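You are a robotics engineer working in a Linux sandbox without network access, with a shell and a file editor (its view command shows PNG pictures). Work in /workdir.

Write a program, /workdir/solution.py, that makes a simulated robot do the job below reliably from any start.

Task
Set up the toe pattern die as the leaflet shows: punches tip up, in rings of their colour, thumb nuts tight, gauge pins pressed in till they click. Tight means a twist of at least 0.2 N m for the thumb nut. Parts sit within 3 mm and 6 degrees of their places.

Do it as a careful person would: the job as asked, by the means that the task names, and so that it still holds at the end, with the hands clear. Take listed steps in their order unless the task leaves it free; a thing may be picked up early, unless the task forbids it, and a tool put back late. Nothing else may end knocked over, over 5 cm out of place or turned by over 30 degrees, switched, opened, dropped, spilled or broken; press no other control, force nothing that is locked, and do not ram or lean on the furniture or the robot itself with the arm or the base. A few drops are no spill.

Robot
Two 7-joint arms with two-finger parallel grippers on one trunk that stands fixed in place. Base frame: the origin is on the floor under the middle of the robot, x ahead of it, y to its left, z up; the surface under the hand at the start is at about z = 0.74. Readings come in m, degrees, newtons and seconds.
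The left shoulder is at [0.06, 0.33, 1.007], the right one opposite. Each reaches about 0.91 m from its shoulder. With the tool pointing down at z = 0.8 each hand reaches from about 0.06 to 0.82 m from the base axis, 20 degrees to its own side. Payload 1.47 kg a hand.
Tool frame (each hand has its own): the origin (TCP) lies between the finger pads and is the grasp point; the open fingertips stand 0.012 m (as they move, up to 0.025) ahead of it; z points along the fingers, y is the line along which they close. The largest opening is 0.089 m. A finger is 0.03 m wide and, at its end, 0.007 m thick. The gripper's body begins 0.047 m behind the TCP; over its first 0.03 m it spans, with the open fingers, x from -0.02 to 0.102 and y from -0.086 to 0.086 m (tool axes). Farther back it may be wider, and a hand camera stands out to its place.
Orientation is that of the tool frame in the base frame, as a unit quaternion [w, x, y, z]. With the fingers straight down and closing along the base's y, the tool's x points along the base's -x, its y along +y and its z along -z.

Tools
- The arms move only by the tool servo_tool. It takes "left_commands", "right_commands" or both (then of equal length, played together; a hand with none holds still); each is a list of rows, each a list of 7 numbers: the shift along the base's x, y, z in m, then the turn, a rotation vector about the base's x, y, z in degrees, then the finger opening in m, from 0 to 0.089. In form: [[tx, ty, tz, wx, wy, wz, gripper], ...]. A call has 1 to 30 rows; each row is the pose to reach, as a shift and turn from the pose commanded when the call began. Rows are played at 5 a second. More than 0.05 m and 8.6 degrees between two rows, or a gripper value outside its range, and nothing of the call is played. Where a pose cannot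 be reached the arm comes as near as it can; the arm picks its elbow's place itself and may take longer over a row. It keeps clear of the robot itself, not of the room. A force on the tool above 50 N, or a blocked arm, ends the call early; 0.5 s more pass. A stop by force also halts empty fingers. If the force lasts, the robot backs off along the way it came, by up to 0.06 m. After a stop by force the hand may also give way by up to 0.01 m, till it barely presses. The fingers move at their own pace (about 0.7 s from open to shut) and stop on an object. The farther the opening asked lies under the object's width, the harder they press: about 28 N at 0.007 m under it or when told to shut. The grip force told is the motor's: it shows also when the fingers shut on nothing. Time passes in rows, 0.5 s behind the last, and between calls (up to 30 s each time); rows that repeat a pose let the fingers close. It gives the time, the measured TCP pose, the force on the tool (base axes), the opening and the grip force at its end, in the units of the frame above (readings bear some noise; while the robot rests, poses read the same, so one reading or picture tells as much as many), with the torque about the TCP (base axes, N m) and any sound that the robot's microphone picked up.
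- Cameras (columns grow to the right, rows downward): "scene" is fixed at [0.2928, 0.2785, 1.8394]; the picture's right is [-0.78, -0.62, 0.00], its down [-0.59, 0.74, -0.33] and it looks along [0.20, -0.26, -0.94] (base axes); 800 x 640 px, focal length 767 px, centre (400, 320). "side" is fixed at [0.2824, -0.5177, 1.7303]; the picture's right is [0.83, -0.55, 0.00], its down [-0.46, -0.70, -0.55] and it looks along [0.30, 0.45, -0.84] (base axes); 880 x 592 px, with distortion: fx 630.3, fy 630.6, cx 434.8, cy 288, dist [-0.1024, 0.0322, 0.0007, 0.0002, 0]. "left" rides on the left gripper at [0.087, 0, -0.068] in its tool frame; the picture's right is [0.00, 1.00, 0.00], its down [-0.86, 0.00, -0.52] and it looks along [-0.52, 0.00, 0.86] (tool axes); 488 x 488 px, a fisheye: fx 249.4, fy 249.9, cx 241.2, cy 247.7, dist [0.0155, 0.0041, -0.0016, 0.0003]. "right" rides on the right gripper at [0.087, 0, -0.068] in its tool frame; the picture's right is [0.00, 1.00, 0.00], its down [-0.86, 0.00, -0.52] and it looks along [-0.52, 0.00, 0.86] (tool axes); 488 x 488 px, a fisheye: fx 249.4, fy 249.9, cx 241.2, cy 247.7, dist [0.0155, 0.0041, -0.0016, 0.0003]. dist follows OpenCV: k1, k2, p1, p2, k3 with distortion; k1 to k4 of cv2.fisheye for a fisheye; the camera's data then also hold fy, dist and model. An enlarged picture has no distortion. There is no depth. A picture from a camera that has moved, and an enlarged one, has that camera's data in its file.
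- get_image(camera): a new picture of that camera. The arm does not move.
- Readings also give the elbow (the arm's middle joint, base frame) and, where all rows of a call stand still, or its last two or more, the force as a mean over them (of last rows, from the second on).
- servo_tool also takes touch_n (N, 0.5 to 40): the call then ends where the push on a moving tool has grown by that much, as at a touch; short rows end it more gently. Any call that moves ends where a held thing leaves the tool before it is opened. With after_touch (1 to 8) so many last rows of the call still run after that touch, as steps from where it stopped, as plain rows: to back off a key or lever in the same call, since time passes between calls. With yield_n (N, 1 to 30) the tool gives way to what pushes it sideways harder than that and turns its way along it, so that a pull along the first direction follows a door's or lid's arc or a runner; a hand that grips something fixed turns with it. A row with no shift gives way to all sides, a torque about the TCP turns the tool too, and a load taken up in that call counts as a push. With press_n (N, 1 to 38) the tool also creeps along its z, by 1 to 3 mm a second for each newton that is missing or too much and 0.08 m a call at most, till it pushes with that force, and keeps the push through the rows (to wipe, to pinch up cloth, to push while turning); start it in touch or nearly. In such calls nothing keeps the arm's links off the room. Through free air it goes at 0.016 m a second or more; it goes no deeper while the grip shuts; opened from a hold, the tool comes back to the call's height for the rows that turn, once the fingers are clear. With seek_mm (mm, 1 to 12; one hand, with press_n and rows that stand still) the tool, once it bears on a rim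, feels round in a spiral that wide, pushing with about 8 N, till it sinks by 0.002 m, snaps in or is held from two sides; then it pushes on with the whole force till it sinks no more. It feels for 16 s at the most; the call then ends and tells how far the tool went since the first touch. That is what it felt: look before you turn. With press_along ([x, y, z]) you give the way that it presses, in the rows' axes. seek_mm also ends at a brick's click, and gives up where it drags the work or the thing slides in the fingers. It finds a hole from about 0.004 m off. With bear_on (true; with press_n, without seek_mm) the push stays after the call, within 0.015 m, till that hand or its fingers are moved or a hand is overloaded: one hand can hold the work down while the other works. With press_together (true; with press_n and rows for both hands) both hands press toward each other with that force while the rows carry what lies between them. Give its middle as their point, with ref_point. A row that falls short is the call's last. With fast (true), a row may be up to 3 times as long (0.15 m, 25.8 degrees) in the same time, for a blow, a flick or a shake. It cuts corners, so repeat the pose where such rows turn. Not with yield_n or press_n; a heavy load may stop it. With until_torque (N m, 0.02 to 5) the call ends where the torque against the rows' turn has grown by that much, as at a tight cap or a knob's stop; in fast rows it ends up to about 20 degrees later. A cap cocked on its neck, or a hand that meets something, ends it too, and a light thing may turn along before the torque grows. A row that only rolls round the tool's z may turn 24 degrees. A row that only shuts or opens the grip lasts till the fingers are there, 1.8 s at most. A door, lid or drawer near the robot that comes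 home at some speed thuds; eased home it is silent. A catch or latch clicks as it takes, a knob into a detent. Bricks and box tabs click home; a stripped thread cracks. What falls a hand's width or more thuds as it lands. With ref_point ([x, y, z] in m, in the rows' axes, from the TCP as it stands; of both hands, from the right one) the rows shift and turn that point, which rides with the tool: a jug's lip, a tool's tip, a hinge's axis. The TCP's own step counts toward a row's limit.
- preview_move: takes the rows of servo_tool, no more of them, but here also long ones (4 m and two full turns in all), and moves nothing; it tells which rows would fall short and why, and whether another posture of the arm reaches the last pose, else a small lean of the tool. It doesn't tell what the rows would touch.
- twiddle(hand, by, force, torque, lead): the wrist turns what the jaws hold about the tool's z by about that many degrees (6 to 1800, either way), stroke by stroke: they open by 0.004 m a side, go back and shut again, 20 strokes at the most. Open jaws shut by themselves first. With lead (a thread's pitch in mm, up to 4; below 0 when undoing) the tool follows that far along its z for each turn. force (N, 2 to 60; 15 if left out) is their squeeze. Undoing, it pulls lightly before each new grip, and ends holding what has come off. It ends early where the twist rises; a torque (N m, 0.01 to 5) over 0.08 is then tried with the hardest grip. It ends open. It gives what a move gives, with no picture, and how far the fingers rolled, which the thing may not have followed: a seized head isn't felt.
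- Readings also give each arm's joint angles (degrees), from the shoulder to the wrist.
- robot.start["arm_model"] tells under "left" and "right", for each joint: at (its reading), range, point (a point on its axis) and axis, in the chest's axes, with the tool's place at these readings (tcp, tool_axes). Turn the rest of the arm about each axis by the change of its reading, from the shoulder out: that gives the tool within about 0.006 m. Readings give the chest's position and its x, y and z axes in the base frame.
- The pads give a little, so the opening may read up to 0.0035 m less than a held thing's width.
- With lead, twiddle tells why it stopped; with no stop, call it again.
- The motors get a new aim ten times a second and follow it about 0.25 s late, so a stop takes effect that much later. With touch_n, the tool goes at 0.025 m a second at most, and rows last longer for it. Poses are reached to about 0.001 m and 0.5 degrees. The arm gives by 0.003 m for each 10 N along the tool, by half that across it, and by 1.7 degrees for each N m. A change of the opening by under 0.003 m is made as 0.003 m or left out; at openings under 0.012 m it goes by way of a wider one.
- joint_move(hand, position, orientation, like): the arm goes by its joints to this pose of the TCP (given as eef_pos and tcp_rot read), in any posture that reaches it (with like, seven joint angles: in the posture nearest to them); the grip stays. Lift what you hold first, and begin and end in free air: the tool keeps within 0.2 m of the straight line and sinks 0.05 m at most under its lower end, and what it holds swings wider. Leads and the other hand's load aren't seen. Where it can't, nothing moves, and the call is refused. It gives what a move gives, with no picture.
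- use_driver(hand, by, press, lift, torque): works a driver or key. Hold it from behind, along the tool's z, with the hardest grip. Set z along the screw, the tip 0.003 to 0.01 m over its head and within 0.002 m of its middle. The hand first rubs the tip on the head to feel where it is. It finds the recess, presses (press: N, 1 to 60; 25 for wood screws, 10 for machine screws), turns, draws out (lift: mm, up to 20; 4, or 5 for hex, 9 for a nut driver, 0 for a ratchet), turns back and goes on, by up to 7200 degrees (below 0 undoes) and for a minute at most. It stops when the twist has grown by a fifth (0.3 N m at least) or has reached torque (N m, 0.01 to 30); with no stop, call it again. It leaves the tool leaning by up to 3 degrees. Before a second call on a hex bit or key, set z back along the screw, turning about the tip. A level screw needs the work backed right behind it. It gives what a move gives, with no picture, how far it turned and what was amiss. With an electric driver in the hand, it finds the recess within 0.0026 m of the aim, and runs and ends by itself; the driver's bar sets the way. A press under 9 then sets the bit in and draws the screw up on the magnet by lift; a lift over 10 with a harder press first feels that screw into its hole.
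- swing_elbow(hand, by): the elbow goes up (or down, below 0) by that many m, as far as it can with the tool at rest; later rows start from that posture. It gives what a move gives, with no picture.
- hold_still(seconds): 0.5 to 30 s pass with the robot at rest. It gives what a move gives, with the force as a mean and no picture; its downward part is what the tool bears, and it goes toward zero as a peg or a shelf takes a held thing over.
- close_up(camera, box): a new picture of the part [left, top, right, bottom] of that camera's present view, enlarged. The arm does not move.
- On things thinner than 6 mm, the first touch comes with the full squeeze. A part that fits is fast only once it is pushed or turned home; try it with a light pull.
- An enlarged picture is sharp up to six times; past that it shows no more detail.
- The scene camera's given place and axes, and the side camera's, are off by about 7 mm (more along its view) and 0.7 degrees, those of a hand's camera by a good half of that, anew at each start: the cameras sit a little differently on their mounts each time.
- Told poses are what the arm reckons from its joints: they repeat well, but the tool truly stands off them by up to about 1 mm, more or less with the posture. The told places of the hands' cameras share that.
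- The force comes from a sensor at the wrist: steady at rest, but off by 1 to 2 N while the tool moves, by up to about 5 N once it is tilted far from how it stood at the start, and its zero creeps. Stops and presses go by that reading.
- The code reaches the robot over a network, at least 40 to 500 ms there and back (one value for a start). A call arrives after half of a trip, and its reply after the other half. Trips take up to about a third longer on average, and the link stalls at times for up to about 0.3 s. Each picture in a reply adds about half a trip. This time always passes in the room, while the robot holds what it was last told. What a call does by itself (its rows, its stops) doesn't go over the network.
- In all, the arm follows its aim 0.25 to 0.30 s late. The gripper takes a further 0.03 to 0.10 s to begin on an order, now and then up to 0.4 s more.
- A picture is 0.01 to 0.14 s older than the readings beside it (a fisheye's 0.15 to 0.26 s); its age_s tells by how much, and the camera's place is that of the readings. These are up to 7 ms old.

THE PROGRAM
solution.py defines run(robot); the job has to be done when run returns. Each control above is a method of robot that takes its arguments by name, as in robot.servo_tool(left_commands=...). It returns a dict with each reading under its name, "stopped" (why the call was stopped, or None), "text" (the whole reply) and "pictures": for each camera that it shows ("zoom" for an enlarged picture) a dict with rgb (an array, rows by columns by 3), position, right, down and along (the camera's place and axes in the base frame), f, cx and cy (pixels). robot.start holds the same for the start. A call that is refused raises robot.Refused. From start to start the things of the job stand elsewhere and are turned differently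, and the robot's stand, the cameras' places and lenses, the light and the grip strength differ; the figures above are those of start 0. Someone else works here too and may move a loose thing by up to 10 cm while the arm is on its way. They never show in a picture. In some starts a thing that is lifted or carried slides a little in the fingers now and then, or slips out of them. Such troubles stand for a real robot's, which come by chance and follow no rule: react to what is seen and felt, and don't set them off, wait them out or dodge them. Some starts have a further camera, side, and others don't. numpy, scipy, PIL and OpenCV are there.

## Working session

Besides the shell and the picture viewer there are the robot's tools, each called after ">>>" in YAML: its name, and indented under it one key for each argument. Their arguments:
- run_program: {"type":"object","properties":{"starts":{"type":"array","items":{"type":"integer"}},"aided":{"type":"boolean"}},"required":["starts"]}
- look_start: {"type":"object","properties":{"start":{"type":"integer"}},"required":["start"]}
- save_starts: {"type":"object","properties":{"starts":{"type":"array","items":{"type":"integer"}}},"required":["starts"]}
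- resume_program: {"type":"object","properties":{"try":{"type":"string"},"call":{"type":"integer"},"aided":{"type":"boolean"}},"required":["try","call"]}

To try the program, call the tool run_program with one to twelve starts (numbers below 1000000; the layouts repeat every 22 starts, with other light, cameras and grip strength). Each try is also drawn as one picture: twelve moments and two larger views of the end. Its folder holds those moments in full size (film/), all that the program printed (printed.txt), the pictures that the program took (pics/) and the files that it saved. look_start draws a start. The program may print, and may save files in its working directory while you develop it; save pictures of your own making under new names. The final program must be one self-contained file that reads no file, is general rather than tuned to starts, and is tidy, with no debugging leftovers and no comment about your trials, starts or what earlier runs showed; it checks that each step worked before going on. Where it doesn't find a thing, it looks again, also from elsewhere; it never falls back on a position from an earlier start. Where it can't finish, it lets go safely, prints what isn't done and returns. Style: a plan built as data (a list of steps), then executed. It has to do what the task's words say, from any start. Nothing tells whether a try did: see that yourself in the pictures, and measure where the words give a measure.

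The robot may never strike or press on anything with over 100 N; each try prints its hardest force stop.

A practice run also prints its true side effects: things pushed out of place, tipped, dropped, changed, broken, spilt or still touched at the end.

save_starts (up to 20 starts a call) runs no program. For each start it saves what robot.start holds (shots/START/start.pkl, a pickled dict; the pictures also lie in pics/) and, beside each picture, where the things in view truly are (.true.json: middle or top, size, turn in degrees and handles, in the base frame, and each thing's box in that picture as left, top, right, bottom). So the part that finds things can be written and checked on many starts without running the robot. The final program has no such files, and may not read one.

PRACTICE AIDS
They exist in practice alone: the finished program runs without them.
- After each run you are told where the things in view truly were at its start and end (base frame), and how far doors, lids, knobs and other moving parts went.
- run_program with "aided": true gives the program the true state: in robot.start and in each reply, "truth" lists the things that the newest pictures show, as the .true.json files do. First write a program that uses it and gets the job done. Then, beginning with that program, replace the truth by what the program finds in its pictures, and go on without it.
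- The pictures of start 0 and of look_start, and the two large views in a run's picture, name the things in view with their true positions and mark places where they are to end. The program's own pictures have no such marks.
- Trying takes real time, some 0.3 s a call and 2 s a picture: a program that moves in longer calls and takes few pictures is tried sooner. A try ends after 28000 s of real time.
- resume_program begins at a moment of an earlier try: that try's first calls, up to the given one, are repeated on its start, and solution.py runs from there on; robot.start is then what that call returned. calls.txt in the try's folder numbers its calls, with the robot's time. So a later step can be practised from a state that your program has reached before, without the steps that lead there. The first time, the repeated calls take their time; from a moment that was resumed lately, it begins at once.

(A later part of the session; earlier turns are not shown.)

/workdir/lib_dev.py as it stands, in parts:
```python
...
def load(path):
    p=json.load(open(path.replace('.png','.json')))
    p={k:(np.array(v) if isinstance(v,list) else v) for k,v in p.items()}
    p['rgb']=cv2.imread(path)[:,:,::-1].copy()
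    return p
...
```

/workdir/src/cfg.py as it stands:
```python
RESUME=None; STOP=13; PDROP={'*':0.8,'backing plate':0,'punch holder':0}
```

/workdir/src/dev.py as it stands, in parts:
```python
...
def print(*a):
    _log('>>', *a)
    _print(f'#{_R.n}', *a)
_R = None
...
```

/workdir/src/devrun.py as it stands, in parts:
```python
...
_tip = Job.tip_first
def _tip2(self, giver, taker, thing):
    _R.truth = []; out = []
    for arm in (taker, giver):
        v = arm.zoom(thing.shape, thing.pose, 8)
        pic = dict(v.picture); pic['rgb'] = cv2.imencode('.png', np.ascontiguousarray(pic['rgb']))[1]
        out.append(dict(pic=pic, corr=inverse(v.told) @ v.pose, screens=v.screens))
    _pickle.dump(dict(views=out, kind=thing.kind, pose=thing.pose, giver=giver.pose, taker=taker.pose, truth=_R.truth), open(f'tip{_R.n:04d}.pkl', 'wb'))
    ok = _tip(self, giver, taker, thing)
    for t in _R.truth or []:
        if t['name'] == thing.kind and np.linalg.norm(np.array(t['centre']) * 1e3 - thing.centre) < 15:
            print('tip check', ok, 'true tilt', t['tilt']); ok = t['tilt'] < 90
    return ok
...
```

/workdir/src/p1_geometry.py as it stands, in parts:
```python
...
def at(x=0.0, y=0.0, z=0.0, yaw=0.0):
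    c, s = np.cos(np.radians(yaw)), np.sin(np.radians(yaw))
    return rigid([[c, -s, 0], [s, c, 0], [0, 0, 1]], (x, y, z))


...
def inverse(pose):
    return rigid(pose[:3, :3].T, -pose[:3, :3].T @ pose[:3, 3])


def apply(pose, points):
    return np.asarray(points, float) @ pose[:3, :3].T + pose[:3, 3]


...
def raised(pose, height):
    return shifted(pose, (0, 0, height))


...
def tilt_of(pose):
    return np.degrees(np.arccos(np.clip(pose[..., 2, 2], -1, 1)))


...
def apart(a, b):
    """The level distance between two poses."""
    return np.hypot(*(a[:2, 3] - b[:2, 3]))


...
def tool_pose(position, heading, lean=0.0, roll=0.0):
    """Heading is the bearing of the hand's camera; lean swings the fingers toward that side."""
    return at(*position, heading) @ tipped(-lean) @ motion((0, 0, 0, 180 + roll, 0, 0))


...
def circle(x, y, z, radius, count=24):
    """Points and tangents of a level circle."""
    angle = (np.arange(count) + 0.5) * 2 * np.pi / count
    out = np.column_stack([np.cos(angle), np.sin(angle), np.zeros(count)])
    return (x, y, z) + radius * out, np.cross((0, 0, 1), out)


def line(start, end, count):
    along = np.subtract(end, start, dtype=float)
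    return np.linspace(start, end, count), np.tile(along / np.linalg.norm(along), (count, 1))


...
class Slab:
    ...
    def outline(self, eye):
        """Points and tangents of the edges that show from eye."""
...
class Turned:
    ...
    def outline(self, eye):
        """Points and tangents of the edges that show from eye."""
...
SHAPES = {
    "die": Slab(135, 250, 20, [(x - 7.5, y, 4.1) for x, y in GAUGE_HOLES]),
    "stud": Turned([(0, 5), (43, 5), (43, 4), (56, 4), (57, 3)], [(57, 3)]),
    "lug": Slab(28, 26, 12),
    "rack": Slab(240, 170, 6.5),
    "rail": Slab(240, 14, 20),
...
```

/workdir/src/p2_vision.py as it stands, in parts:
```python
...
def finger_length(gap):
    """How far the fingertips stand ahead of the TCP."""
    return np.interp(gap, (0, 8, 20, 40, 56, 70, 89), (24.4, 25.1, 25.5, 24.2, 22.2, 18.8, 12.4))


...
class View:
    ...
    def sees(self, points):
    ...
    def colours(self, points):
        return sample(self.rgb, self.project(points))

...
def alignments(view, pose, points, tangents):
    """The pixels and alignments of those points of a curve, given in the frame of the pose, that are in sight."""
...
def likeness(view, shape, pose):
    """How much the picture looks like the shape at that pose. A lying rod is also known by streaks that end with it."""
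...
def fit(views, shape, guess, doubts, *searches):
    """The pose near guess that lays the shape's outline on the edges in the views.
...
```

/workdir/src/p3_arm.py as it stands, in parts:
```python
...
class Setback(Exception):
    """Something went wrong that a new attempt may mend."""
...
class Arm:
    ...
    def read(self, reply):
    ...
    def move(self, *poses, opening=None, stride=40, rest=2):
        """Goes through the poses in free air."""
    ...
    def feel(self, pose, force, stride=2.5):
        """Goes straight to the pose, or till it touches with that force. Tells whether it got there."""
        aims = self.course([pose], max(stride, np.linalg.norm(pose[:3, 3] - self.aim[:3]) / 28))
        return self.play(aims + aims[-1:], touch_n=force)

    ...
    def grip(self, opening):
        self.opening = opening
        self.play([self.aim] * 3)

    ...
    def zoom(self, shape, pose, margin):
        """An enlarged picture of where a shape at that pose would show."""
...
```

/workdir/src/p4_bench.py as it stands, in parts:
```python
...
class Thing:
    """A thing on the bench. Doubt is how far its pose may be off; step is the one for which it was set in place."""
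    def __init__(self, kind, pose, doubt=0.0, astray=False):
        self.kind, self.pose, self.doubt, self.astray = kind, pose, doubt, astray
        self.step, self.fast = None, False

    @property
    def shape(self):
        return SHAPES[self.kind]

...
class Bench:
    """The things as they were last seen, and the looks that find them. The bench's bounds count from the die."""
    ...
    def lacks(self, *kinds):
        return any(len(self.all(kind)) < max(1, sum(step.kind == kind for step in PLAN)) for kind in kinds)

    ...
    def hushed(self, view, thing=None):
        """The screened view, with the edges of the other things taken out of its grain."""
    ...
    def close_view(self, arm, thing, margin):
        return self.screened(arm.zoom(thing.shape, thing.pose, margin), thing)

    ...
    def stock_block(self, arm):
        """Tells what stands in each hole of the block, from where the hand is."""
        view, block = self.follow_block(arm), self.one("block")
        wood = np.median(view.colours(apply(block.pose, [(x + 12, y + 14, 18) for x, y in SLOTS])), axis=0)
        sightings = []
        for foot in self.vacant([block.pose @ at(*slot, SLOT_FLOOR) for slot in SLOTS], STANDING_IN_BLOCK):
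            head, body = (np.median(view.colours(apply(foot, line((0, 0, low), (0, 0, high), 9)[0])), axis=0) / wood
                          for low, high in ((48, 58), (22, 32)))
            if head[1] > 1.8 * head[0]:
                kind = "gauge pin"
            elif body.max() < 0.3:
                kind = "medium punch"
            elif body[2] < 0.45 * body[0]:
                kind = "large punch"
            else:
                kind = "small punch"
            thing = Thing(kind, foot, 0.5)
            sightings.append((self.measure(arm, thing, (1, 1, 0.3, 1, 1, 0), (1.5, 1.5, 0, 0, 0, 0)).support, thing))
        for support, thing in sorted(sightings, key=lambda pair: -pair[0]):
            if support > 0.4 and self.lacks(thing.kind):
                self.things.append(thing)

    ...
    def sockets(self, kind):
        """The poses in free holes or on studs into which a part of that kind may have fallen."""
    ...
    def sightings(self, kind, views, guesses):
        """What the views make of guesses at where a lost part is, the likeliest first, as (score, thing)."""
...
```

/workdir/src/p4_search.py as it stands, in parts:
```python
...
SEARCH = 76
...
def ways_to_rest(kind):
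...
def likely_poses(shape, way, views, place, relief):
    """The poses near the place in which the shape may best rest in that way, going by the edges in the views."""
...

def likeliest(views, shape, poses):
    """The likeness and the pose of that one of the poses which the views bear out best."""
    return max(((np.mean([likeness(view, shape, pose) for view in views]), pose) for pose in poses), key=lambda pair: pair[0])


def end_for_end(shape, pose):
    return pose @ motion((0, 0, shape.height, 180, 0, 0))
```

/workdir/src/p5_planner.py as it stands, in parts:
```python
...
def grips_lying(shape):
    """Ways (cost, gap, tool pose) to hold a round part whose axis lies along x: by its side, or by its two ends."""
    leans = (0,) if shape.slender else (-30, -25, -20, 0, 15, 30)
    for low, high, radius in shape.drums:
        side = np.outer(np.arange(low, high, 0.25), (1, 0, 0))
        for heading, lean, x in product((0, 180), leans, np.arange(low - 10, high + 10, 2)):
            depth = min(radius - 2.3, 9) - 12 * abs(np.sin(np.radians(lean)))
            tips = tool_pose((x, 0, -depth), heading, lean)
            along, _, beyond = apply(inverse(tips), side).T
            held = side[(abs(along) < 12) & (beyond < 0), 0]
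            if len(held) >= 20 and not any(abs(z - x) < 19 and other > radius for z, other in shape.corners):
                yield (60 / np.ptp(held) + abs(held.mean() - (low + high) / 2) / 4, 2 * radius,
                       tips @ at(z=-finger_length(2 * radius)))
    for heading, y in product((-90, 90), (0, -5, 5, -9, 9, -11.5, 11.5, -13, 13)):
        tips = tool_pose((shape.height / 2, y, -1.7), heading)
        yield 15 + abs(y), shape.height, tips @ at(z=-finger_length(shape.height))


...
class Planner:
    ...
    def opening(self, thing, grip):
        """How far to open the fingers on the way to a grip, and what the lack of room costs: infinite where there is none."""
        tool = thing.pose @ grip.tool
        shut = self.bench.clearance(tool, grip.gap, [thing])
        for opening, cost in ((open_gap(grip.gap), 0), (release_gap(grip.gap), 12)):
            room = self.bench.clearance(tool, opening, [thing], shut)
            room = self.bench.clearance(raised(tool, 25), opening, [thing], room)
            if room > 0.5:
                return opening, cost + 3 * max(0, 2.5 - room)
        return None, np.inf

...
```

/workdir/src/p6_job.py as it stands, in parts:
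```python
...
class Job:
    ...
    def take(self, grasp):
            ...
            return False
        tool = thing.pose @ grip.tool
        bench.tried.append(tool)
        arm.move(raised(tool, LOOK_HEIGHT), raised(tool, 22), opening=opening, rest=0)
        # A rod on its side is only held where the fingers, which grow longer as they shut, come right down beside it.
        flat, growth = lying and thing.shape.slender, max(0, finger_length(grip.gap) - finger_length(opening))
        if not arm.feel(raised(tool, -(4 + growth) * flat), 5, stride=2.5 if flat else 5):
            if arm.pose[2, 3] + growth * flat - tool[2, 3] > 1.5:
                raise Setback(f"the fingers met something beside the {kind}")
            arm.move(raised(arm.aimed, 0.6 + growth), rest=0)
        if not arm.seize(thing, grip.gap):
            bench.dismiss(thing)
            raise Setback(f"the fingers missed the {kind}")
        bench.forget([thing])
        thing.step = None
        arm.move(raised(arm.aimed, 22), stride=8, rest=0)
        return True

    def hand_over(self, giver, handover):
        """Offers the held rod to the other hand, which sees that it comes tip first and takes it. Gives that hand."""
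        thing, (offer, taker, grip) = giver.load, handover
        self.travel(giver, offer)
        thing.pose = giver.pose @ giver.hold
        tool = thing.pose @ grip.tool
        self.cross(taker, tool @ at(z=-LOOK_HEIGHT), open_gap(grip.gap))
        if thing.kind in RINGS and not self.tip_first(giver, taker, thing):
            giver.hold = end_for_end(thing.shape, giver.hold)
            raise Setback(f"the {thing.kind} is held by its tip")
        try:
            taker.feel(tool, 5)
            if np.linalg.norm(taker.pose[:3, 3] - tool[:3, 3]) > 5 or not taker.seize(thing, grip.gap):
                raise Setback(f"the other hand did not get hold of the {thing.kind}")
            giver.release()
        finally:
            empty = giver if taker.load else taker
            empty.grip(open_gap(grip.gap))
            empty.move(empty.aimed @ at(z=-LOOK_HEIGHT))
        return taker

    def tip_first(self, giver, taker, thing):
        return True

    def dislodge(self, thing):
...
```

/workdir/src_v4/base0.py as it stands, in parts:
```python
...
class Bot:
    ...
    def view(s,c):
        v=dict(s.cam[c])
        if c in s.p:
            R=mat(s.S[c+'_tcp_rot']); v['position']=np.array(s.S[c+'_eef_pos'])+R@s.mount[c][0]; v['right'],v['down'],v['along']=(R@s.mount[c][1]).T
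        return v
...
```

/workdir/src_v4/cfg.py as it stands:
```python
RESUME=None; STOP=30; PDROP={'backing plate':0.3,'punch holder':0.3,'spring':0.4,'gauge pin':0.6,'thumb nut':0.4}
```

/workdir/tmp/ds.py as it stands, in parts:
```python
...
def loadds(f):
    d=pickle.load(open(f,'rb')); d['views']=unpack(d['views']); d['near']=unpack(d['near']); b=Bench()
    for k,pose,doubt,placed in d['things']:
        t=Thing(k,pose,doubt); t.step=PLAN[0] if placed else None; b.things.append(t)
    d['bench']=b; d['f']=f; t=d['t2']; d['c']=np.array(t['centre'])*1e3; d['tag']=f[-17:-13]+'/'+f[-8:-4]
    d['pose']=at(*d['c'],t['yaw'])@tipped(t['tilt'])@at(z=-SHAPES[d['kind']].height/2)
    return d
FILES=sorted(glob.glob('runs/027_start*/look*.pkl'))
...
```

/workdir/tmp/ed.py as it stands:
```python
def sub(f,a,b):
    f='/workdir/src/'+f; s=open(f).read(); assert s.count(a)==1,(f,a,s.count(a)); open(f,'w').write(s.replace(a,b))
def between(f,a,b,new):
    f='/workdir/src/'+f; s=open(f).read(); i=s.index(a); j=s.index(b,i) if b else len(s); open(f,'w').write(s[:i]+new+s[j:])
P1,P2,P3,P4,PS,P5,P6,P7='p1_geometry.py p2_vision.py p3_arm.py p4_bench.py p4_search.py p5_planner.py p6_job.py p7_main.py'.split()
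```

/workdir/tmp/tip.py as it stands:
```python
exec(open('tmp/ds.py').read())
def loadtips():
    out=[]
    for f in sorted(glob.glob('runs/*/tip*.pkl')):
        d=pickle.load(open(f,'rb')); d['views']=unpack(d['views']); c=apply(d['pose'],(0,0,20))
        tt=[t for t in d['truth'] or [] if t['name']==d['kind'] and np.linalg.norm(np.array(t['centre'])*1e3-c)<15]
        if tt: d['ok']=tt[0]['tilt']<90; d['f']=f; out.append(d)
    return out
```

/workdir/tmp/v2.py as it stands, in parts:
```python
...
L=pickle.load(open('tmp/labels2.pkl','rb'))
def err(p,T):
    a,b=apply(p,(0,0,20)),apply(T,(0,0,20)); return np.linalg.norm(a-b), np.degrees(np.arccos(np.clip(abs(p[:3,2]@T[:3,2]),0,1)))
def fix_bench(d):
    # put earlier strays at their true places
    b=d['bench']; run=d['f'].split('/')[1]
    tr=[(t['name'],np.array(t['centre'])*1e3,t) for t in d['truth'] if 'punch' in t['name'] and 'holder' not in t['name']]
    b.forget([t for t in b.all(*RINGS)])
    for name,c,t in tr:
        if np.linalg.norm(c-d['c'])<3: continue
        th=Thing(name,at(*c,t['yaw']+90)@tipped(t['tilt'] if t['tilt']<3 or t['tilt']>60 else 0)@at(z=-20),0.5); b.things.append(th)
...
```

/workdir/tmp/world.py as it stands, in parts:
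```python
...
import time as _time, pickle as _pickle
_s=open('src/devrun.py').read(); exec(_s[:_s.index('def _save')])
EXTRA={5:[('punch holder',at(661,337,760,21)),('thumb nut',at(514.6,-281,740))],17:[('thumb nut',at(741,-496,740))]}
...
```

View /workdir/tmp/a.png

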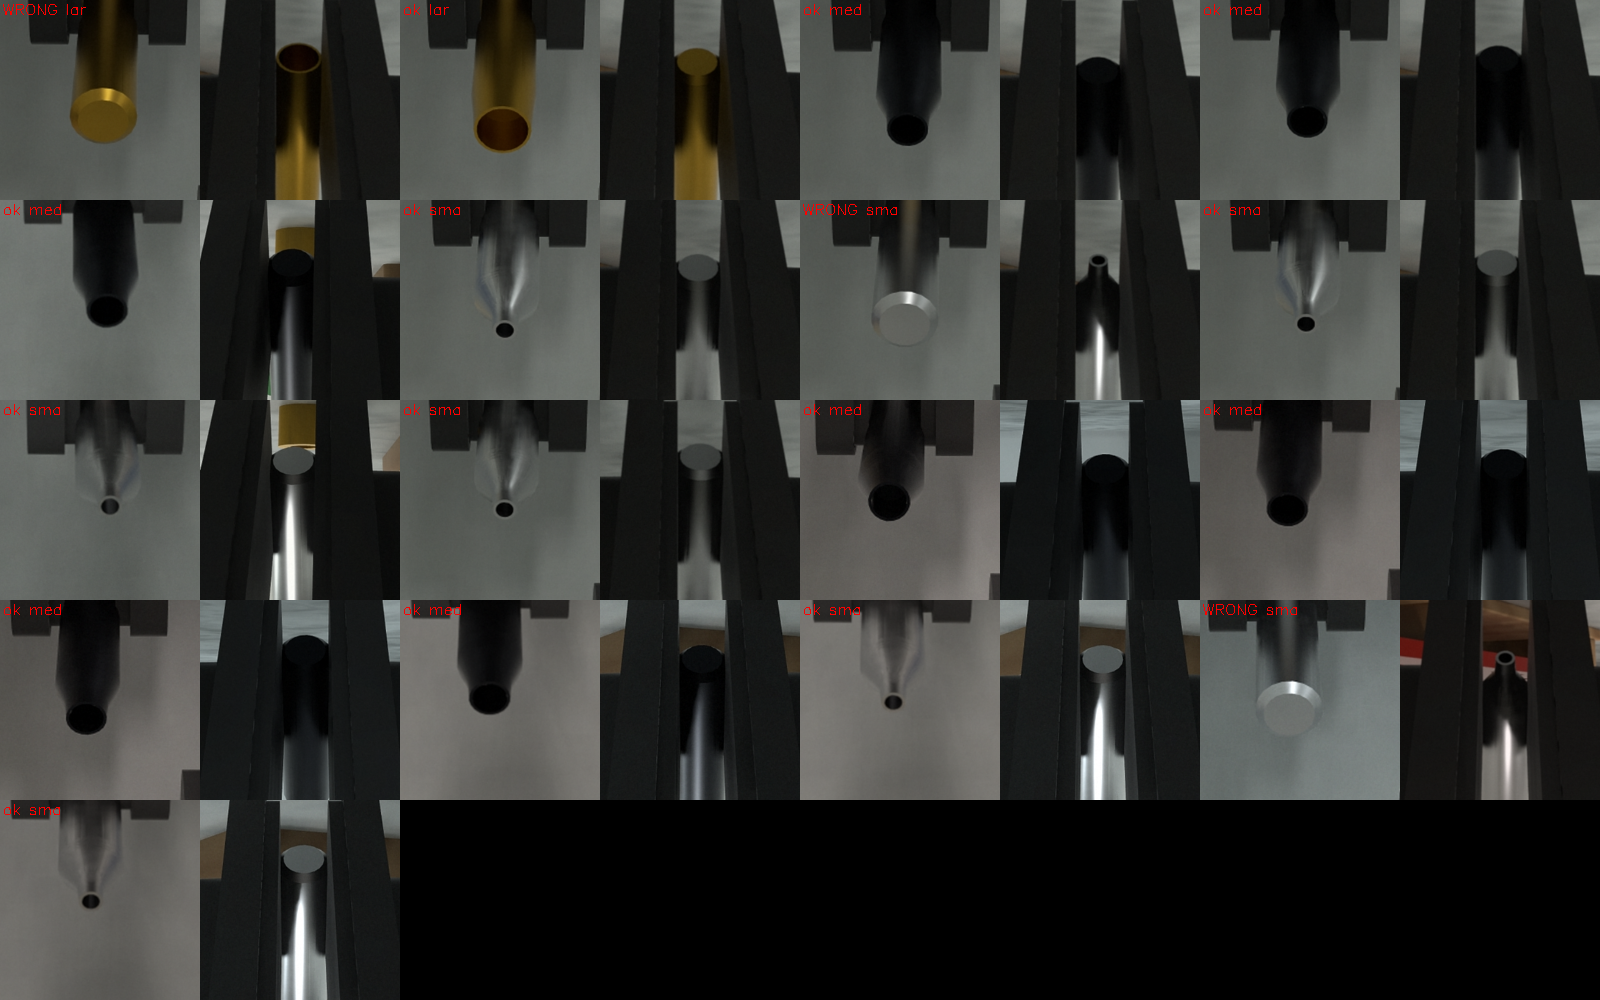

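```bash
cd /workdir && export OMP_NUM_THREADS=1 && python3 - <<'E'
exec(open('tmp/tip.py').read())
D=loadtips()
def hollow(v,shape,pose):
    tip=shape.circles[0][1]
    ring=v.colours(apply(pose,circle(0,0,40,tip-0.22)[0])).sum(-1); mid=v.colours(apply(pose,circle(0,0,40,tip*0.4)[0])).sum(-1)
    return np.median(ring),np.median(mid)
for d in D:
    sh=SHAPES[d['kind']]; s=''
    for k,v in enumerate(d['views']):
        for pose in (d['pose'],end_for_end(sh,d['pose'])):
            f=fit([v],sh,pose,(2,2,2,2,2,2),(4,4,0,0,0,0))
            s+=f' | {f.support:.2f} {f.shown:3d} {likeness(v,sh,f.pose):.2f} {alignments(v,f.pose,*sh.outline(apply(inverse(f.pose),v.pose[:3,3])))[1].mean():.2f}'
        s+=' ||'
    print(d['f'][-16:-4],d['kind'][:3],'ok   ' if d['ok'] else 'WRONG',s)
E
```

```text
2020/tip0254 lar WRONG  | 0.46 156 0.20 0.40 | 0.85  92 0.39 0.77 || | 0.64  55 0.50 0.89 | 0.76  97 0.45 0.86 ||
2020/tip0306 lar ok     | 0.85 154 0.30 0.80 | 0.62  94 0.34 0.65 || | 0.69  54 0.36 0.75 | 0.50  98 0.24 0.56 ||
2020/tip0410 med ok     | 0.81 160 0.28 0.77 | 0.30 101 -0.02 0.26 || | 0.87  53 0.23 0.76 | 0.26 121 0.21 0.36 ||
2020/tip0521 med ok     | 0.78 162 0.25 0.74 | 0.33 100 -0.02 0.25 || | 0.78  69 0.45 0.84 | 0.19 116 0.12 0.26 ||
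2020/tip0600 med ok     | 0.79 160 0.34 0.83 | 0.32  99 0.02 0.28 || | 0.56  68 0.41 0.56 | 0.19 134 0.04 0.22 ||
2020/tip0753 sma ok     | 0.62 168 0.20 0.43 | 0.29 107 -0.05 0.12 || | 0.57  76 0.24 0.49 | 0.34 104 -0.01 0.11 ||
2020/tip0828 sma WRONG  | 0.30 168 0.24 0.21 | 0.72  98 0.18 0.44 || | 0.54  52 0.10 0.42 | 0.71 128 0.51 0.80 ||
2020/tip0877 sma ok     | 0.58 168 0.22 0.42 | 0.31  98 -0.01 0.15 || | 0.61  76 0.30 0.56 | 0.38  90 0.07 0.13 ||
2020/tip1030 sma ok     | 0.58 167 0.24 0.41 | 0.47  81 0.10 0.24 || | 0.51  74 0.38 0.41 | 0.44  88 0.02 0.31 ||
2020/tip1193 sma ok     | 0.71 170 0.24 0.48 | 0.33  97 0.12 0.17 || | 0.57  63 0.35 0.61 | 0.22  89 -0.01 0.11 ||
2021/tip0226 med ok     | 0.80 170 0.30 0.71 | 0.52  90 0.08 0.47 || | 0.58  71 0.18 0.56 | 0.23 128 0.15 0.35 ||
2021/tip0288 med ok     | 0.81 160 0.26 0.74 | 0.34  99 0.06 0.35 || | 0.79  67 0.45 0.80 | 0.23 117 0.09 0.30 ||
2021/tip0364 med ok     | 0.81 160 0.27 0.74 | 0.39 100 0.10 0.40 || | 0.21  58 0.01 0.29 | 0.04 100 0.04 0.06 ||
2022/tip0245 med ok     | 0.77 160 0.30 0.79 | 0.35  98 0.12 0.41 || | 0.84  57 0.53 0.77 | 0.28 126 0.26 0.31 ||
2022/tip0354 sma ok     | 0.69 168 0.24 0.53 | 0.26 106 0.02 0.18 || | 0.66  79 0.44 0.50 | 0.36 120 0.09 0.13 ||
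2022/tip0412 sma WRONG  | 0.38 168 0.07 0.21 | 0.72 106 0.22 0.41 || | 0.37  73 0.00 0.36 | 0.52 138 0.32 0.55 ||
2022/tip0469 sma ok     | 0.75 168 0.24 0.57 | 0.25 105 -0.02 0.16 || | 0.62  79 0.33 0.48 | 0.47  72 0.17 0.23 ||
```

```bash
cd /workdir && cp -r src src_v5 && cat tmp/v3.py; grep -n ">>" runs/029_start2022/log.txt | tail -12; grep -n "sighting" runs/029_start2022/log.txt | sed -n 40,75p | cut -c1-110
```

```text
exec(open('tmp/v2.py').read().split('def box_edges')[0])
def one(f):
    d=loadds(f); fix_bench(d); b=d['bench']; T=L[f]; kind=d['kind']; place=d['place']; sh=SHAPES[kind]
    if abs(d['c'][:2]-place).max()>SEARCH: return None
    t0=time.time(); relief=b.relief(); views=[b.hushed(v) for v in d['views']]; near=[b.hushed(v) for v in d['near']]
    guesses=[pose for way in ways_to_rest(kind) for pose in likely_poses(sh,way,views,place,relief)]+[p for p in b.sockets(kind) if apart(p,at(*place))<SEARCH]
    S=b.sightings(kind,views,guesses); out=[]; t1=time.time()-t0
    for s,t in S:
        out.append(dict(s=s,pose=t.pose,e=err(t.pose,T),F=np.mean([likeness(v,sh,t.pose,True) for v in views],0)))
    good=[(s,t) for s,t in S if err(t.pose,T)[0]<7 and err(t.pose,T)[1]<28]; bad=[(s,t) for s,t in S if err(t.pose,T)[0]>14]
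    txt=f"{d['tag']} {kind[:2]} t{tilt_of(T):3.0f} false {bad[0][0] if bad else 0:.2f}/{tilt_of(bad[0][1].pose) if bad else 0:3.0f} "; N=None
    if good:
        s,t=good[0]; n=b.sightings(kind,near,both_ends(t))
        txt+=f"true {s:.2f} near {n[0][0]:.2f} e {err(n[0][1].pose,T)[0]:.1f} {err(n[0][1].pose,T)[1]:.0f}" if n else 'near none'
        if n: N=dict(pose=n[0][1].pose,F=np.mean([likeness(v,sh,n[0][1].pose,True) for v in near],0))
    return dict(f=f,tag=d['tag'],kind=kind,T=T,c=out,txt=txt,N=N,time=t1)
if __name__=='__main__':
    with Pool(2) as p: R=[r for r in p.map(one,FILES) if r]
    pickle.dump(R,open('tmp/v3.pkl','wb'))
    X=sorted([r['txt'] for r in R],key=lambda r:(r[10:12],r[13:17]))
    for a,b in zip(X[::2],X[1::2]+['']): print(a.ljust(66),b)
    print(np.mean([r['time'] for r in R]))
805:>> tip check True true tilt 131
806:>> Setback: the small punch is held by its tip
951:>> tip check True true tilt 50
1001:>> Setback: FORCED drop of the small punch at [553.0, -86.0, 774.0]
1027:>> found small punch [547.0, -64.0, 744.0] tilt 90
1035:>> Setback: the hands cannot get at the small punch
1089:>> found small punch [548.0, -50.0, 744.0] tilt 90
1097:>> Setback: the hands cannot get at the small punch
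2933:>> found small punch [553.0, -49.0, 744.0] tilt 90
2935:>> Setback: the hands cannot get at the small punch
5019:>> Giving up: the small punch cannot be found
5028:>> ENDED at step 9 t=6967
1118:  -- sighting small punch 0.21 at [552.8, -47.5, 744.0] tilt 90 yaw -96
1119:  -- sighting small punch 0.19 at [472.0, -130.8, 744.0] tilt 90 yaw -21
1129:  -- sighting small punch -0.02 at [563.0, 20.0, 778.4] tilt 21 yaw 144
1148:  -- sighting small punch 0.11 at [554.0, -48.7, 744.0] tilt 90 yaw -98
1149:  -- sighting small punch 0.07 at [554.2, -49.0, 744.0] tilt 90 yaw 90
1157:  -- sighting small punch 0.08 at [472.0, -130.8, 744.0] tilt 90 yaw -21
1158:  -- sighting small punch 0.06 at [472.0, -130.8, 744.0] tilt 90 yaw 159
1166:  -- sighting small punch 0.03 at [550.4, -58.4, 744.0] tilt 90 yaw -80
1167:  -- sighting small punch 0.01 at [550.4, -58.4, 744.0] tilt 90 yaw 100
1273:  -- sighting small punch 0.25 at [469.8, -130.2, 744.0] tilt 90 yaw -13
1274:  -- sighting small punch 0.24 at [470.2, -130.2, 744.0] tilt 90 yaw -13
1275:  -- sighting small punch 0.24 at [562.4, 23.6, 778.4] tilt 23 yaw -168
1283:  -- sighting small punch 0.10 at [469.8, -130.2, 744.0] tilt 90 yaw 167
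1284:  -- sighting small punch 0.06 at [469.8, -130.2, 744.0] tilt 90 yaw -13
1294:  -- sighting small punch 0.02 at [562.4, 23.6, 778.4] tilt 23 yaw -168
1305:  -- sighting small punch 0.16 at [601.1, -36.5, 797.7] tilt 25 yaw -96
1313:  -- sighting small punch 0.07 at [553.2, -34.1, 744.0] tilt 90 yaw -105
1314:  -- sighting small punch -0.02 at [550.4, -32.4, 744.0] tilt 90 yaw 80
1322:  -- sighting small punch 0.20 at [467.7, -131.6, 744.0] tilt 90 yaw 164
1323:  -- sighting small punch 0.19 at [465.5, -131.7, 744.0] tilt 90 yaw -33
1324:  -- sighting small punch 0.17 at [466.2, -130.0, 744.0] tilt 90 yaw -9
1332:  -- sighting small punch 0.07 at [467.7, -131.6, 744.0] tilt 90 yaw -16
1333:  -- sighting small punch 0.04 at [467.7, -131.6, 744.0] tilt 90 yaw 164
1341:  -- sighting small punch 0.33 at [474.4, -133.2, 744.0] tilt 90 yaw 160
1342:  -- sighting small punch 0.28 at [478.4, -137.2, 744.0] tilt 90 yaw 150
1343:  -- sighting small punch 0.25 at [478.4, -137.2, 744.0] tilt 90 yaw -30
1351:  -- sighting small punch 0.08 at [474.4, -133.2, 744.0] tilt 90 yaw -20
1352:  -- sighting small punch 0.07 at [474.4, -133.2, 744.0] tilt 90 yaw 160
1360:  -- sighting small punch -0.01 at [504.8, -156.5, 744.0] tilt 90 yaw 145
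1361:  -- sighting small punch -0.04 at [506.2, -154.2, 744.0] tilt 90 yaw -31
1369:  -- sighting small punch -0.05 at [492.5, -146.8, 744.0] tilt 90 yaw -29
1370:  -- sighting small punch -0.07 at [491.9, -146.5, 744.0] tilt 90 yaw 152
1378:  -- sighting small punch 0.03 at [482.4, -139.2, 744.0] tilt 90 yaw -20
1379:  -- sighting small punch 0.03 at [482.4, -139.2, 744.0] tilt 90 yaw 160
1393:  -- sighting small punch 0.25 at [616.4, 98.4, 764.0] tilt 90 yaw -170
1394:  -- sighting small punch 0.23 at [614.4, 98.4, 764.0] tilt 90 yaw -160
```

```bash
cd /workdir && export OMP_NUM_THREADS=1 && python3 - <<'E'
exec(open('/workdir/tmp/ed.py').read())
# tip check
sub(P6,'''    def tip_first(self, giver, taker, thing):
        return True
''','''    def tip_first(self, thing):
        """Whether a punch between the two hands fits what they see better as it is taken to lie than end for end."""
        views = [arm.zoom(thing.shape, thing.pose, 8) for arm in self.arms]
        this_way, that_way = (sum(fit([view], thing.shape, pose, (2,) * 6, (4, 4, 0, 0, 0, 0)).support for view in views)
                              for pose in (thing.pose, end_for_end(thing.shape, thing.pose)))
        return this_way > that_way
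''')
sub(P6,'not self.tip_first(giver, taker, thing)','not self.tip_first(thing)')
sub('dev.py','def _tip2(self, giver, taker, thing):\n    _R.truth = []; out = []','def _tip2(self, thing):\n    giver, taker = sorted(self.arms, key=lambda a: not a.load)\n    _R.truth = []; out = []') if 'def _tip2' in open('/workdir/src/dev.py').read() else sub('devrun.py','def _tip2(self, giver, taker, thing):\n    _R.truth = []; out = []','def _tip2(self, thing):\n    giver, taker = sorted(self.arms, key=lambda a: not a.load)\n    _R.truth = []; out = []')
sub('devrun.py','ok = _tip(self, giver, taker, thing)','ok = _tip(self, thing)')
sub('devrun.py',"""            print('tip check', ok, 'true tilt', t['tilt']); ok = t['tilt'] < 90""","""            (_log if ok == (t['tilt'] < 90) else print)('tip check', ok, 'true tilt', t['tilt'])""")
# end grips
sub(P5,'''    for heading, y in product((-90, 90), (0, -5, 5, -9, 9, -11.5, 11.5, -13, 13)):
        tips = tool_pose((shape.height / 2, y, -1.7), heading)
        yield 15 + abs(y), shape.height, tips @ at(z=-finger_length(shape.height))
''','''    skews = (0, -10, 10, -20, 20) if shape.slender else (0,)
    for heading, (y, skew) in product((-90, 90), [*product((0, -5, 5, -9, 9), [0]), *product((-17, 17), skews)]):
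        tips = tool_pose((shape.height / 2, y, -1.7), heading + skew)
        yield 15 + abs(y) / 2 + abs(skew) / 5, shape.height, tips @ at(z=-finger_length(shape.height))
''')
sub(P5,'''            if room > 0.5:
                return opening''','''            if room > 0.5 + thing.misses:
                return opening''')
sub(P4,'''        self.step, self.fast = None, False
''','''        self.step, self.fast, self.misses = None, False, 0
''')
sub(P6,'''                raise Setback(f"the fingers met something beside the {kind}")
            arm.move(raised(arm.aimed, 0.6 + growth), rest=0)
''','''                thing.misses += 1
                raise Setback(f"the fingers met something beside the {kind}")
            arm.move(raised(arm.aimed, 0.6 + growth), rest=0)
        aside = apply(inverse(tool), thing.centre)[0]
        if grip.gap == thing.shape.height and abs(aside) > 6:
            # Fingers that came down clear of a wall draw up to it, so as to get at both ends.
            arm.feel(arm.aimed @ at(aside - np.copysign(5, aside)), 3)
''')
sub(P6,'''        thing.step = None
        arm.move''','''        thing.step, thing.misses = None, 0
        arm.move''')
E
cat tmp/v2.py | sed -n '1,/def box_edges/p'; cat tmp/pl.py | head -40
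```

```text
exec(open('tmp/ds.py').read())
import time
from multiprocessing import Pool
L=pickle.load(open('tmp/labels2.pkl','rb'))
def err(p,T):
    a,b=apply(p,(0,0,20)),apply(T,(0,0,20)); return np.linalg.norm(a-b), np.degrees(np.arccos(np.clip(abs(p[:3,2]@T[:3,2]),0,1)))
def fix_bench(d):
    # put earlier strays at their true places
    b=d['bench']; run=d['f'].split('/')[1]
    tr=[(t['name'],np.array(t['centre'])*1e3,t) for t in d['truth'] if 'punch' in t['name'] and 'holder' not in t['name']]
    b.forget([t for t in b.all(*RINGS)])
    for name,c,t in tr:
        if np.linalg.norm(c-d['c'])<3: continue
        th=Thing(name,at(*c,t['yaw']+90)@tipped(t['tilt'] if t['tilt']<3 or t['tilt']>60 else 0)@at(z=-20),0.5); b.things.append(th)
def box_edges(shape):
exec(open('tmp/world.py').read().split("if __name__")[0])
exec(open('tmp/v2.py').read().split('def box_edges')[0].replace("exec(open('tmp/ds.py').read())",open('tmp/ds.py').read().split("p[1-9]*.py'))))")[1]))
def desc(g,pl,goal):
    th=g.thing; a=attitude_of(th.pose@g.grip.tool)
    s=f"{th.kind[:2]}{g.arm.side[0].upper()}{a[1]:.0f}"+(f"E{(g.grip.tool[1,3]):.0f}" if g.grip.gap>th.shape.width and th.kind not in PLATES else '')+('n' if g.opening<open_gap(g.grip.gap) else '')
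    return s+('' if pl is goal else f'[hand {attitude_of(pl.offer)[1]:.0f} z{pl.offer[2,3]-740:.0f}]' if isinstance(pl,Handover) else '[bed]' if stance_of(pl.poses[0]) else '[hole]' if pl.guide else '[stand]')
def plan(job,step):
    b=job.bench; out=[]; goal=goal_of(job,step)
    for _ in range(7):
        things=b.loose(step.kind)
        mv=job.planner().move([t for t in things if t.astray] or things,goal)
        if not mv: return out+['NONE']
        g,pl=mv; th=g.thing; out.append(desc(g,pl,goal))
        if b.in_block(th): b.holes.add(min(SLOTS, key=lambda slot: apart(b.one("block").pose @ at(*slot), th.pose)))
        if pl is goal or isinstance(pl,Handover): return out
        th.pose,th.step,th.astray,th.doubt=pl.poses[0],pl.step,not pl.guide,0
    return out+['LOOP']
def one(f):
    d=loadds(f); fix_bench(d); b=d['bench']; T=L[f]; t0=time.time()
    job=world('026_start2003'); job.bench=b
    for t in b.things:
        t.step=PLAN[0] if t.kind in ('backing plate','punch holder') else None
        if t.kind in RINGS and not b.in_block(t) and not b.lies_on(t,'punch holder'): t.kind='large punch' if d['kind']!='large punch' else 'small punch'
    ax=T[:3,2]; T=at(*apply(T,(0,0,20)),np.degrees(np.arctan2(ax[1],ax[0])))@tipped(tilt_of(T))@at(z=-20)
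    b.things.append(Thing(d['kind'],T,1,True))
    step=[s for s in PLAN if s.kind==d['kind']][0]
    return f"{d['tag']} t{tilt_of(T):3.0f} "+' '.join(plan(job,step))+f' {time.time()-t0:.0f}s'
if __name__=='__main__':
    with Pool(2) as p: X=p.map(one,FILES)
    X.sort(key=lambda r:r[10:14])
    for a,b in zip(X[::2],X[1::2]+['']): print(a.ljust(66),b)
```

```bash
cd /workdir && export OMP_NUM_THREADS=1 && cat > tmp/v4.py <<'E'
exec(open('tmp/v2.py').read().split('def box_edges')[0])
def feats(views,sh,pose):
    out=[]
    for v in views:
        pts=sh.outline(apply(inverse(pose),v.pose[:3,3]))[0]
        out.append((likeness(v,sh,pose), v.sees(apply(pose,pts)).mean()))
    return out
def one(f):
    d=loadds(f); fix_bench(d); b=d['bench']; T=L[f]; kind=d['kind']; place=d['place']; sh=SHAPES[kind]
    if abs(d['c'][:2]-place).max()>SEARCH: return None
    relief=b.relief(); views=[b.hushed(v) for v in d['views']]; near=[b.hushed(v) for v in d['near']]
    guesses=[pose for way in ways_to_rest(kind) for pose in likely_poses(sh,way,views,place,relief)]+[p for p in b.sockets(kind) if apart(p,at(*place))<SEARCH]
    S=b.sightings(kind,views,guesses)
    out=[dict(s=s,pose=t.pose,e=err(t.pose,T),F=feats(views,sh,t.pose)) for s,t in S]
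    return dict(f=f,tag=d['tag'],kind=kind,T=T,c=out,N=feats(near,sh,T),FT=feats(views,sh,T))
if __name__=='__main__':
    with Pool(2) as p: R=[r for r in p.map(one,FILES) if r]
    pickle.dump(R,open('tmp/v4.pkl','wb'))
E
time python3 tmp/v4.py; time python3 tmp/pl.py | grep -E "E|NONE|LOOP"
```

```text
2013/0260 t 27 NONE 2s                                             2015/0262 t 61 NONE 12s
2013/0350 t 74 laR-0[stand] NONE 1s                                2012/0137 t 90 smL-0E9[bed] smR-0[hand -40 z54] 1s
2012/0185 t 90 smR-0[stand] gaR-0[stand] NONE 18s                  2012/0276 t 90 meR-0[hand -40 z54] 0s
2013/0211 t 90 laR-0E-17[bed] laR-0[hand -42 z54] 1s               2013/0236 t 90 smR-0[hand -40 z54] 0s
2013/0303 t 90 meR-0E9[bed] meR-0[hand -42 z54] 0s                 2013/0327 t 90 smR-0E-17[bed] smR-0[hand -40 z54] 1s
2014/0183 t 90 laR-0E0[bed] laL-0[hand -40 z54] 1s                 2014/0208 t 90 smR-0E0[bed] smR-0[hand -40 z54] 1s
2015/0185 t 90 NONE 12s                                            2015/0213 t 90 laL-0[stand] smL-0E17[bed] smR-0[hand -40 z54] 1s
2016/0330 t 90 gaR-0[stand] NONE 2s                                2017/0112 t 90 meL-0E5[bed] meL-0[hand -40 z54] 1s
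2018/0161 t 90 smR-0E-17[bed] smL-0[hand -40 z54] 1s               2018/0186 t 90 laR-0n[hand -45 z53] 0s
2018/0210 t 90 smR-0[hand -42 z54] 0s                              2018/0235 t 90 smR-0E9[bed] smL-0[hand -40 z54] 1s
2018/0329 t 90 smR-0E5[bed] smL-0[hand -40 z54] 1s                 2019/0134 t 90 smR-0[hand -42 z54] 0s
2019/0296 t 90 smR-0n[bed] smR-0[hand -42 z54] 1s                  2019/0320 t107 NONE 0s
real	3m32.650s
user	6m59.405s
sys	0m0.527s

real	0m38.331s
user	1m14.056s
sys	0m0.245s
```

```bash
cd /workdir && export OMP_NUM_THREADS=1 && python3 - <<'E'
import pickle,numpy as np
R=pickle.load(open('tmp/v4.pkl','rb'))
def mean(F): return np.mean([s for s,w in F])
def wt(floor,p=1):
    def f(F):
        s,w=np.array(F).T; w=np.minimum(w/0.8,1)**p
        return (s*w).sum()/max(w.sum(),floor)
    return f
def mx(a): return lambda F:a*max(s for s,w in F)+(1-a)*min(s for s,w in F)
for name,f in [('mean',mean),('w1.2',wt(1.2)),('w1.4',wt(1.4)),('w1.2 p2',wt(1.2,2)),('w1.4 p2',wt(1.4,2)),('mx.65',mx(.65))]:
    ranks=[];T=[];Fa=[];N=[]
    for r in R:
        good=[f(c['F']) for c in r['c'] if c['e'][0]<7 and c['e'][1]<28]; bad=[f(c['F']) for c in r['c'] if c['e'][0]>14]
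        if good: ranks.append(sum(b>max(good) for b in bad)); T.append(max(good))
        Fa.append(max(bad,default=0)); N.append(f(r['N']))
    print(name,'n',len(ranks),'rank0',sum(r==0 for r in ranks),'rank<4',sum(r<4 for r in ranks),'true pct',np.percentile(T,[3,10,25,50]).round(2),'false',np.percentile(Fa,[50,75,90,97]).round(2),'near',np.percentile(N,[3,6,10,25]).round(2))
for r in R:
    if min(w for s,w in r['FT']+r['N'])<0.5: print(r['tag'],np.round(r['FT'],2).tolist(),np.round(r['N'],2).tolist())
E
```

```text
mean n 68 rank0 53 rank<4 60 true pct [0.14 0.22 0.31 0.44] false [0.26 0.31 0.36 0.45] near [-0.1  -0.07 -0.05  0.07]
w1.2 n 68 rank0 53 rank<4 60 true pct [0.14 0.22 0.31 0.44] false [0.26 0.3  0.36 0.45] near [-0.1  -0.07 -0.05  0.07]
w1.4 n 68 rank0 53 rank<4 60 true pct [0.14 0.22 0.31 0.44] false [0.26 0.3  0.36 0.45] near [-0.1  -0.07 -0.05  0.07]
w1.2 p2 n 68 rank0 53 rank<4 60 true pct [0.14 0.22 0.31 0.44] false [0.26 0.3  0.36 0.45] near [-0.1  -0.07 -0.05  0.07]
w1.4 p2 n 68 rank0 53 rank<4 60 true pct [0.14 0.22 0.31 0.44] false [0.26 0.3  0.36 0.45] near [-0.1  -0.07 -0.05  0.07]
mx.65 n 68 rank0 53 rank<4 60 true pct [0.15 0.25 0.33 0.46] false [0.29 0.36 0.45 0.53] near [-0.07 -0.06 -0.04  0.09]
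2013/0236 [[0.55, 0.42], [0.47, 1.0]] [[0.44, 1.0], [0.31, 1.0]]
2019/0296 [[0.46, 0.36], [0.24, 0.63]] [[0.31, 0.63], [0.43, 0.38]]
```

```bash
cd /workdir && export OMP_NUM_THREADS=1 && python3 - <<'E'
exec(open('/workdir/tmp/ed.py').read())
between(PS,'def likeliest','def end_for_end','''def likeliest(views, shape, poses):
    """The likeness and the pose of that one of the poses which the views, as far as they see it, bear out best."""
    def rating(pose):
        shares = [view.sees(apply(pose, line((0, 0, 0), (0, 0, shape.height), 9)[0])).mean() for view in views]
        return np.dot(shares, [likeness(view, shape, pose) for view in views]) / max(sum(shares), 0.65 * len(views))

    return max(((rating(pose), pose) for pose in poses), key=lambda pair: pair[0])


''')
between(P4,'            head, body = (np.median','        for support, thing in sorted(sightings','''            body = np.median(view.colours(apply(foot, line((0, 0, 22), (0, 0, 32), 9)[0])), axis=0) / wood
            size = "medium" if body.max() < 0.3 else "large" if body[2] < 0.45 * body[0] else "small"
            punch, pin = Thing(size + " punch", foot, 0.5), Thing("gauge pin", foot, 0.5)
            close = [self.close_view(arm, pin, 8)]
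            upright = fit(close, punch.shape, foot, (1, 1, 0.3, 1, 1, 0), (1.5, 1.5, 0, 0, 0, 0))
            # A pin is top-heavy and may lean in its hole.
            leaning = fit(close, pin.shape, foot, (5, 5, 0.3, 5, 5, 0), (9, 9, 0, 0, 0, 0), (1.5, 1.5, 0, 8, 8, 0))
            if tilt_of(leaning.pose) > 3:
                pin.pose, pin.doubt = leaning.pose, 2
            sightings.append(max((upright.support, punch), (leaning.support * (apart(leaning.pose, foot) < 3), pin),
                                 key=lambda pair: pair[0]))
''')
sub(P4,'if support > 0.4 and self.lacks(thing.kind):','if support > 0.5 and self.lacks(thing.kind):')
E
cat >> src/devrun.py <<'E'
_beat = Bench.beat
Bench.beat = lambda self, place: _beat(self, place)[:BEAT]
BEAT = 9
E
echo "RESUME=None; STOP=20; PDROP={'*':0,'spring':0.9,'thumb nut':0.9,'gauge pin':0.9}" > src/cfg.py; ./build.sh src/dev.py src/devrun.py src/cfg.py tmp/topple.py
```

```text
(no output)
```

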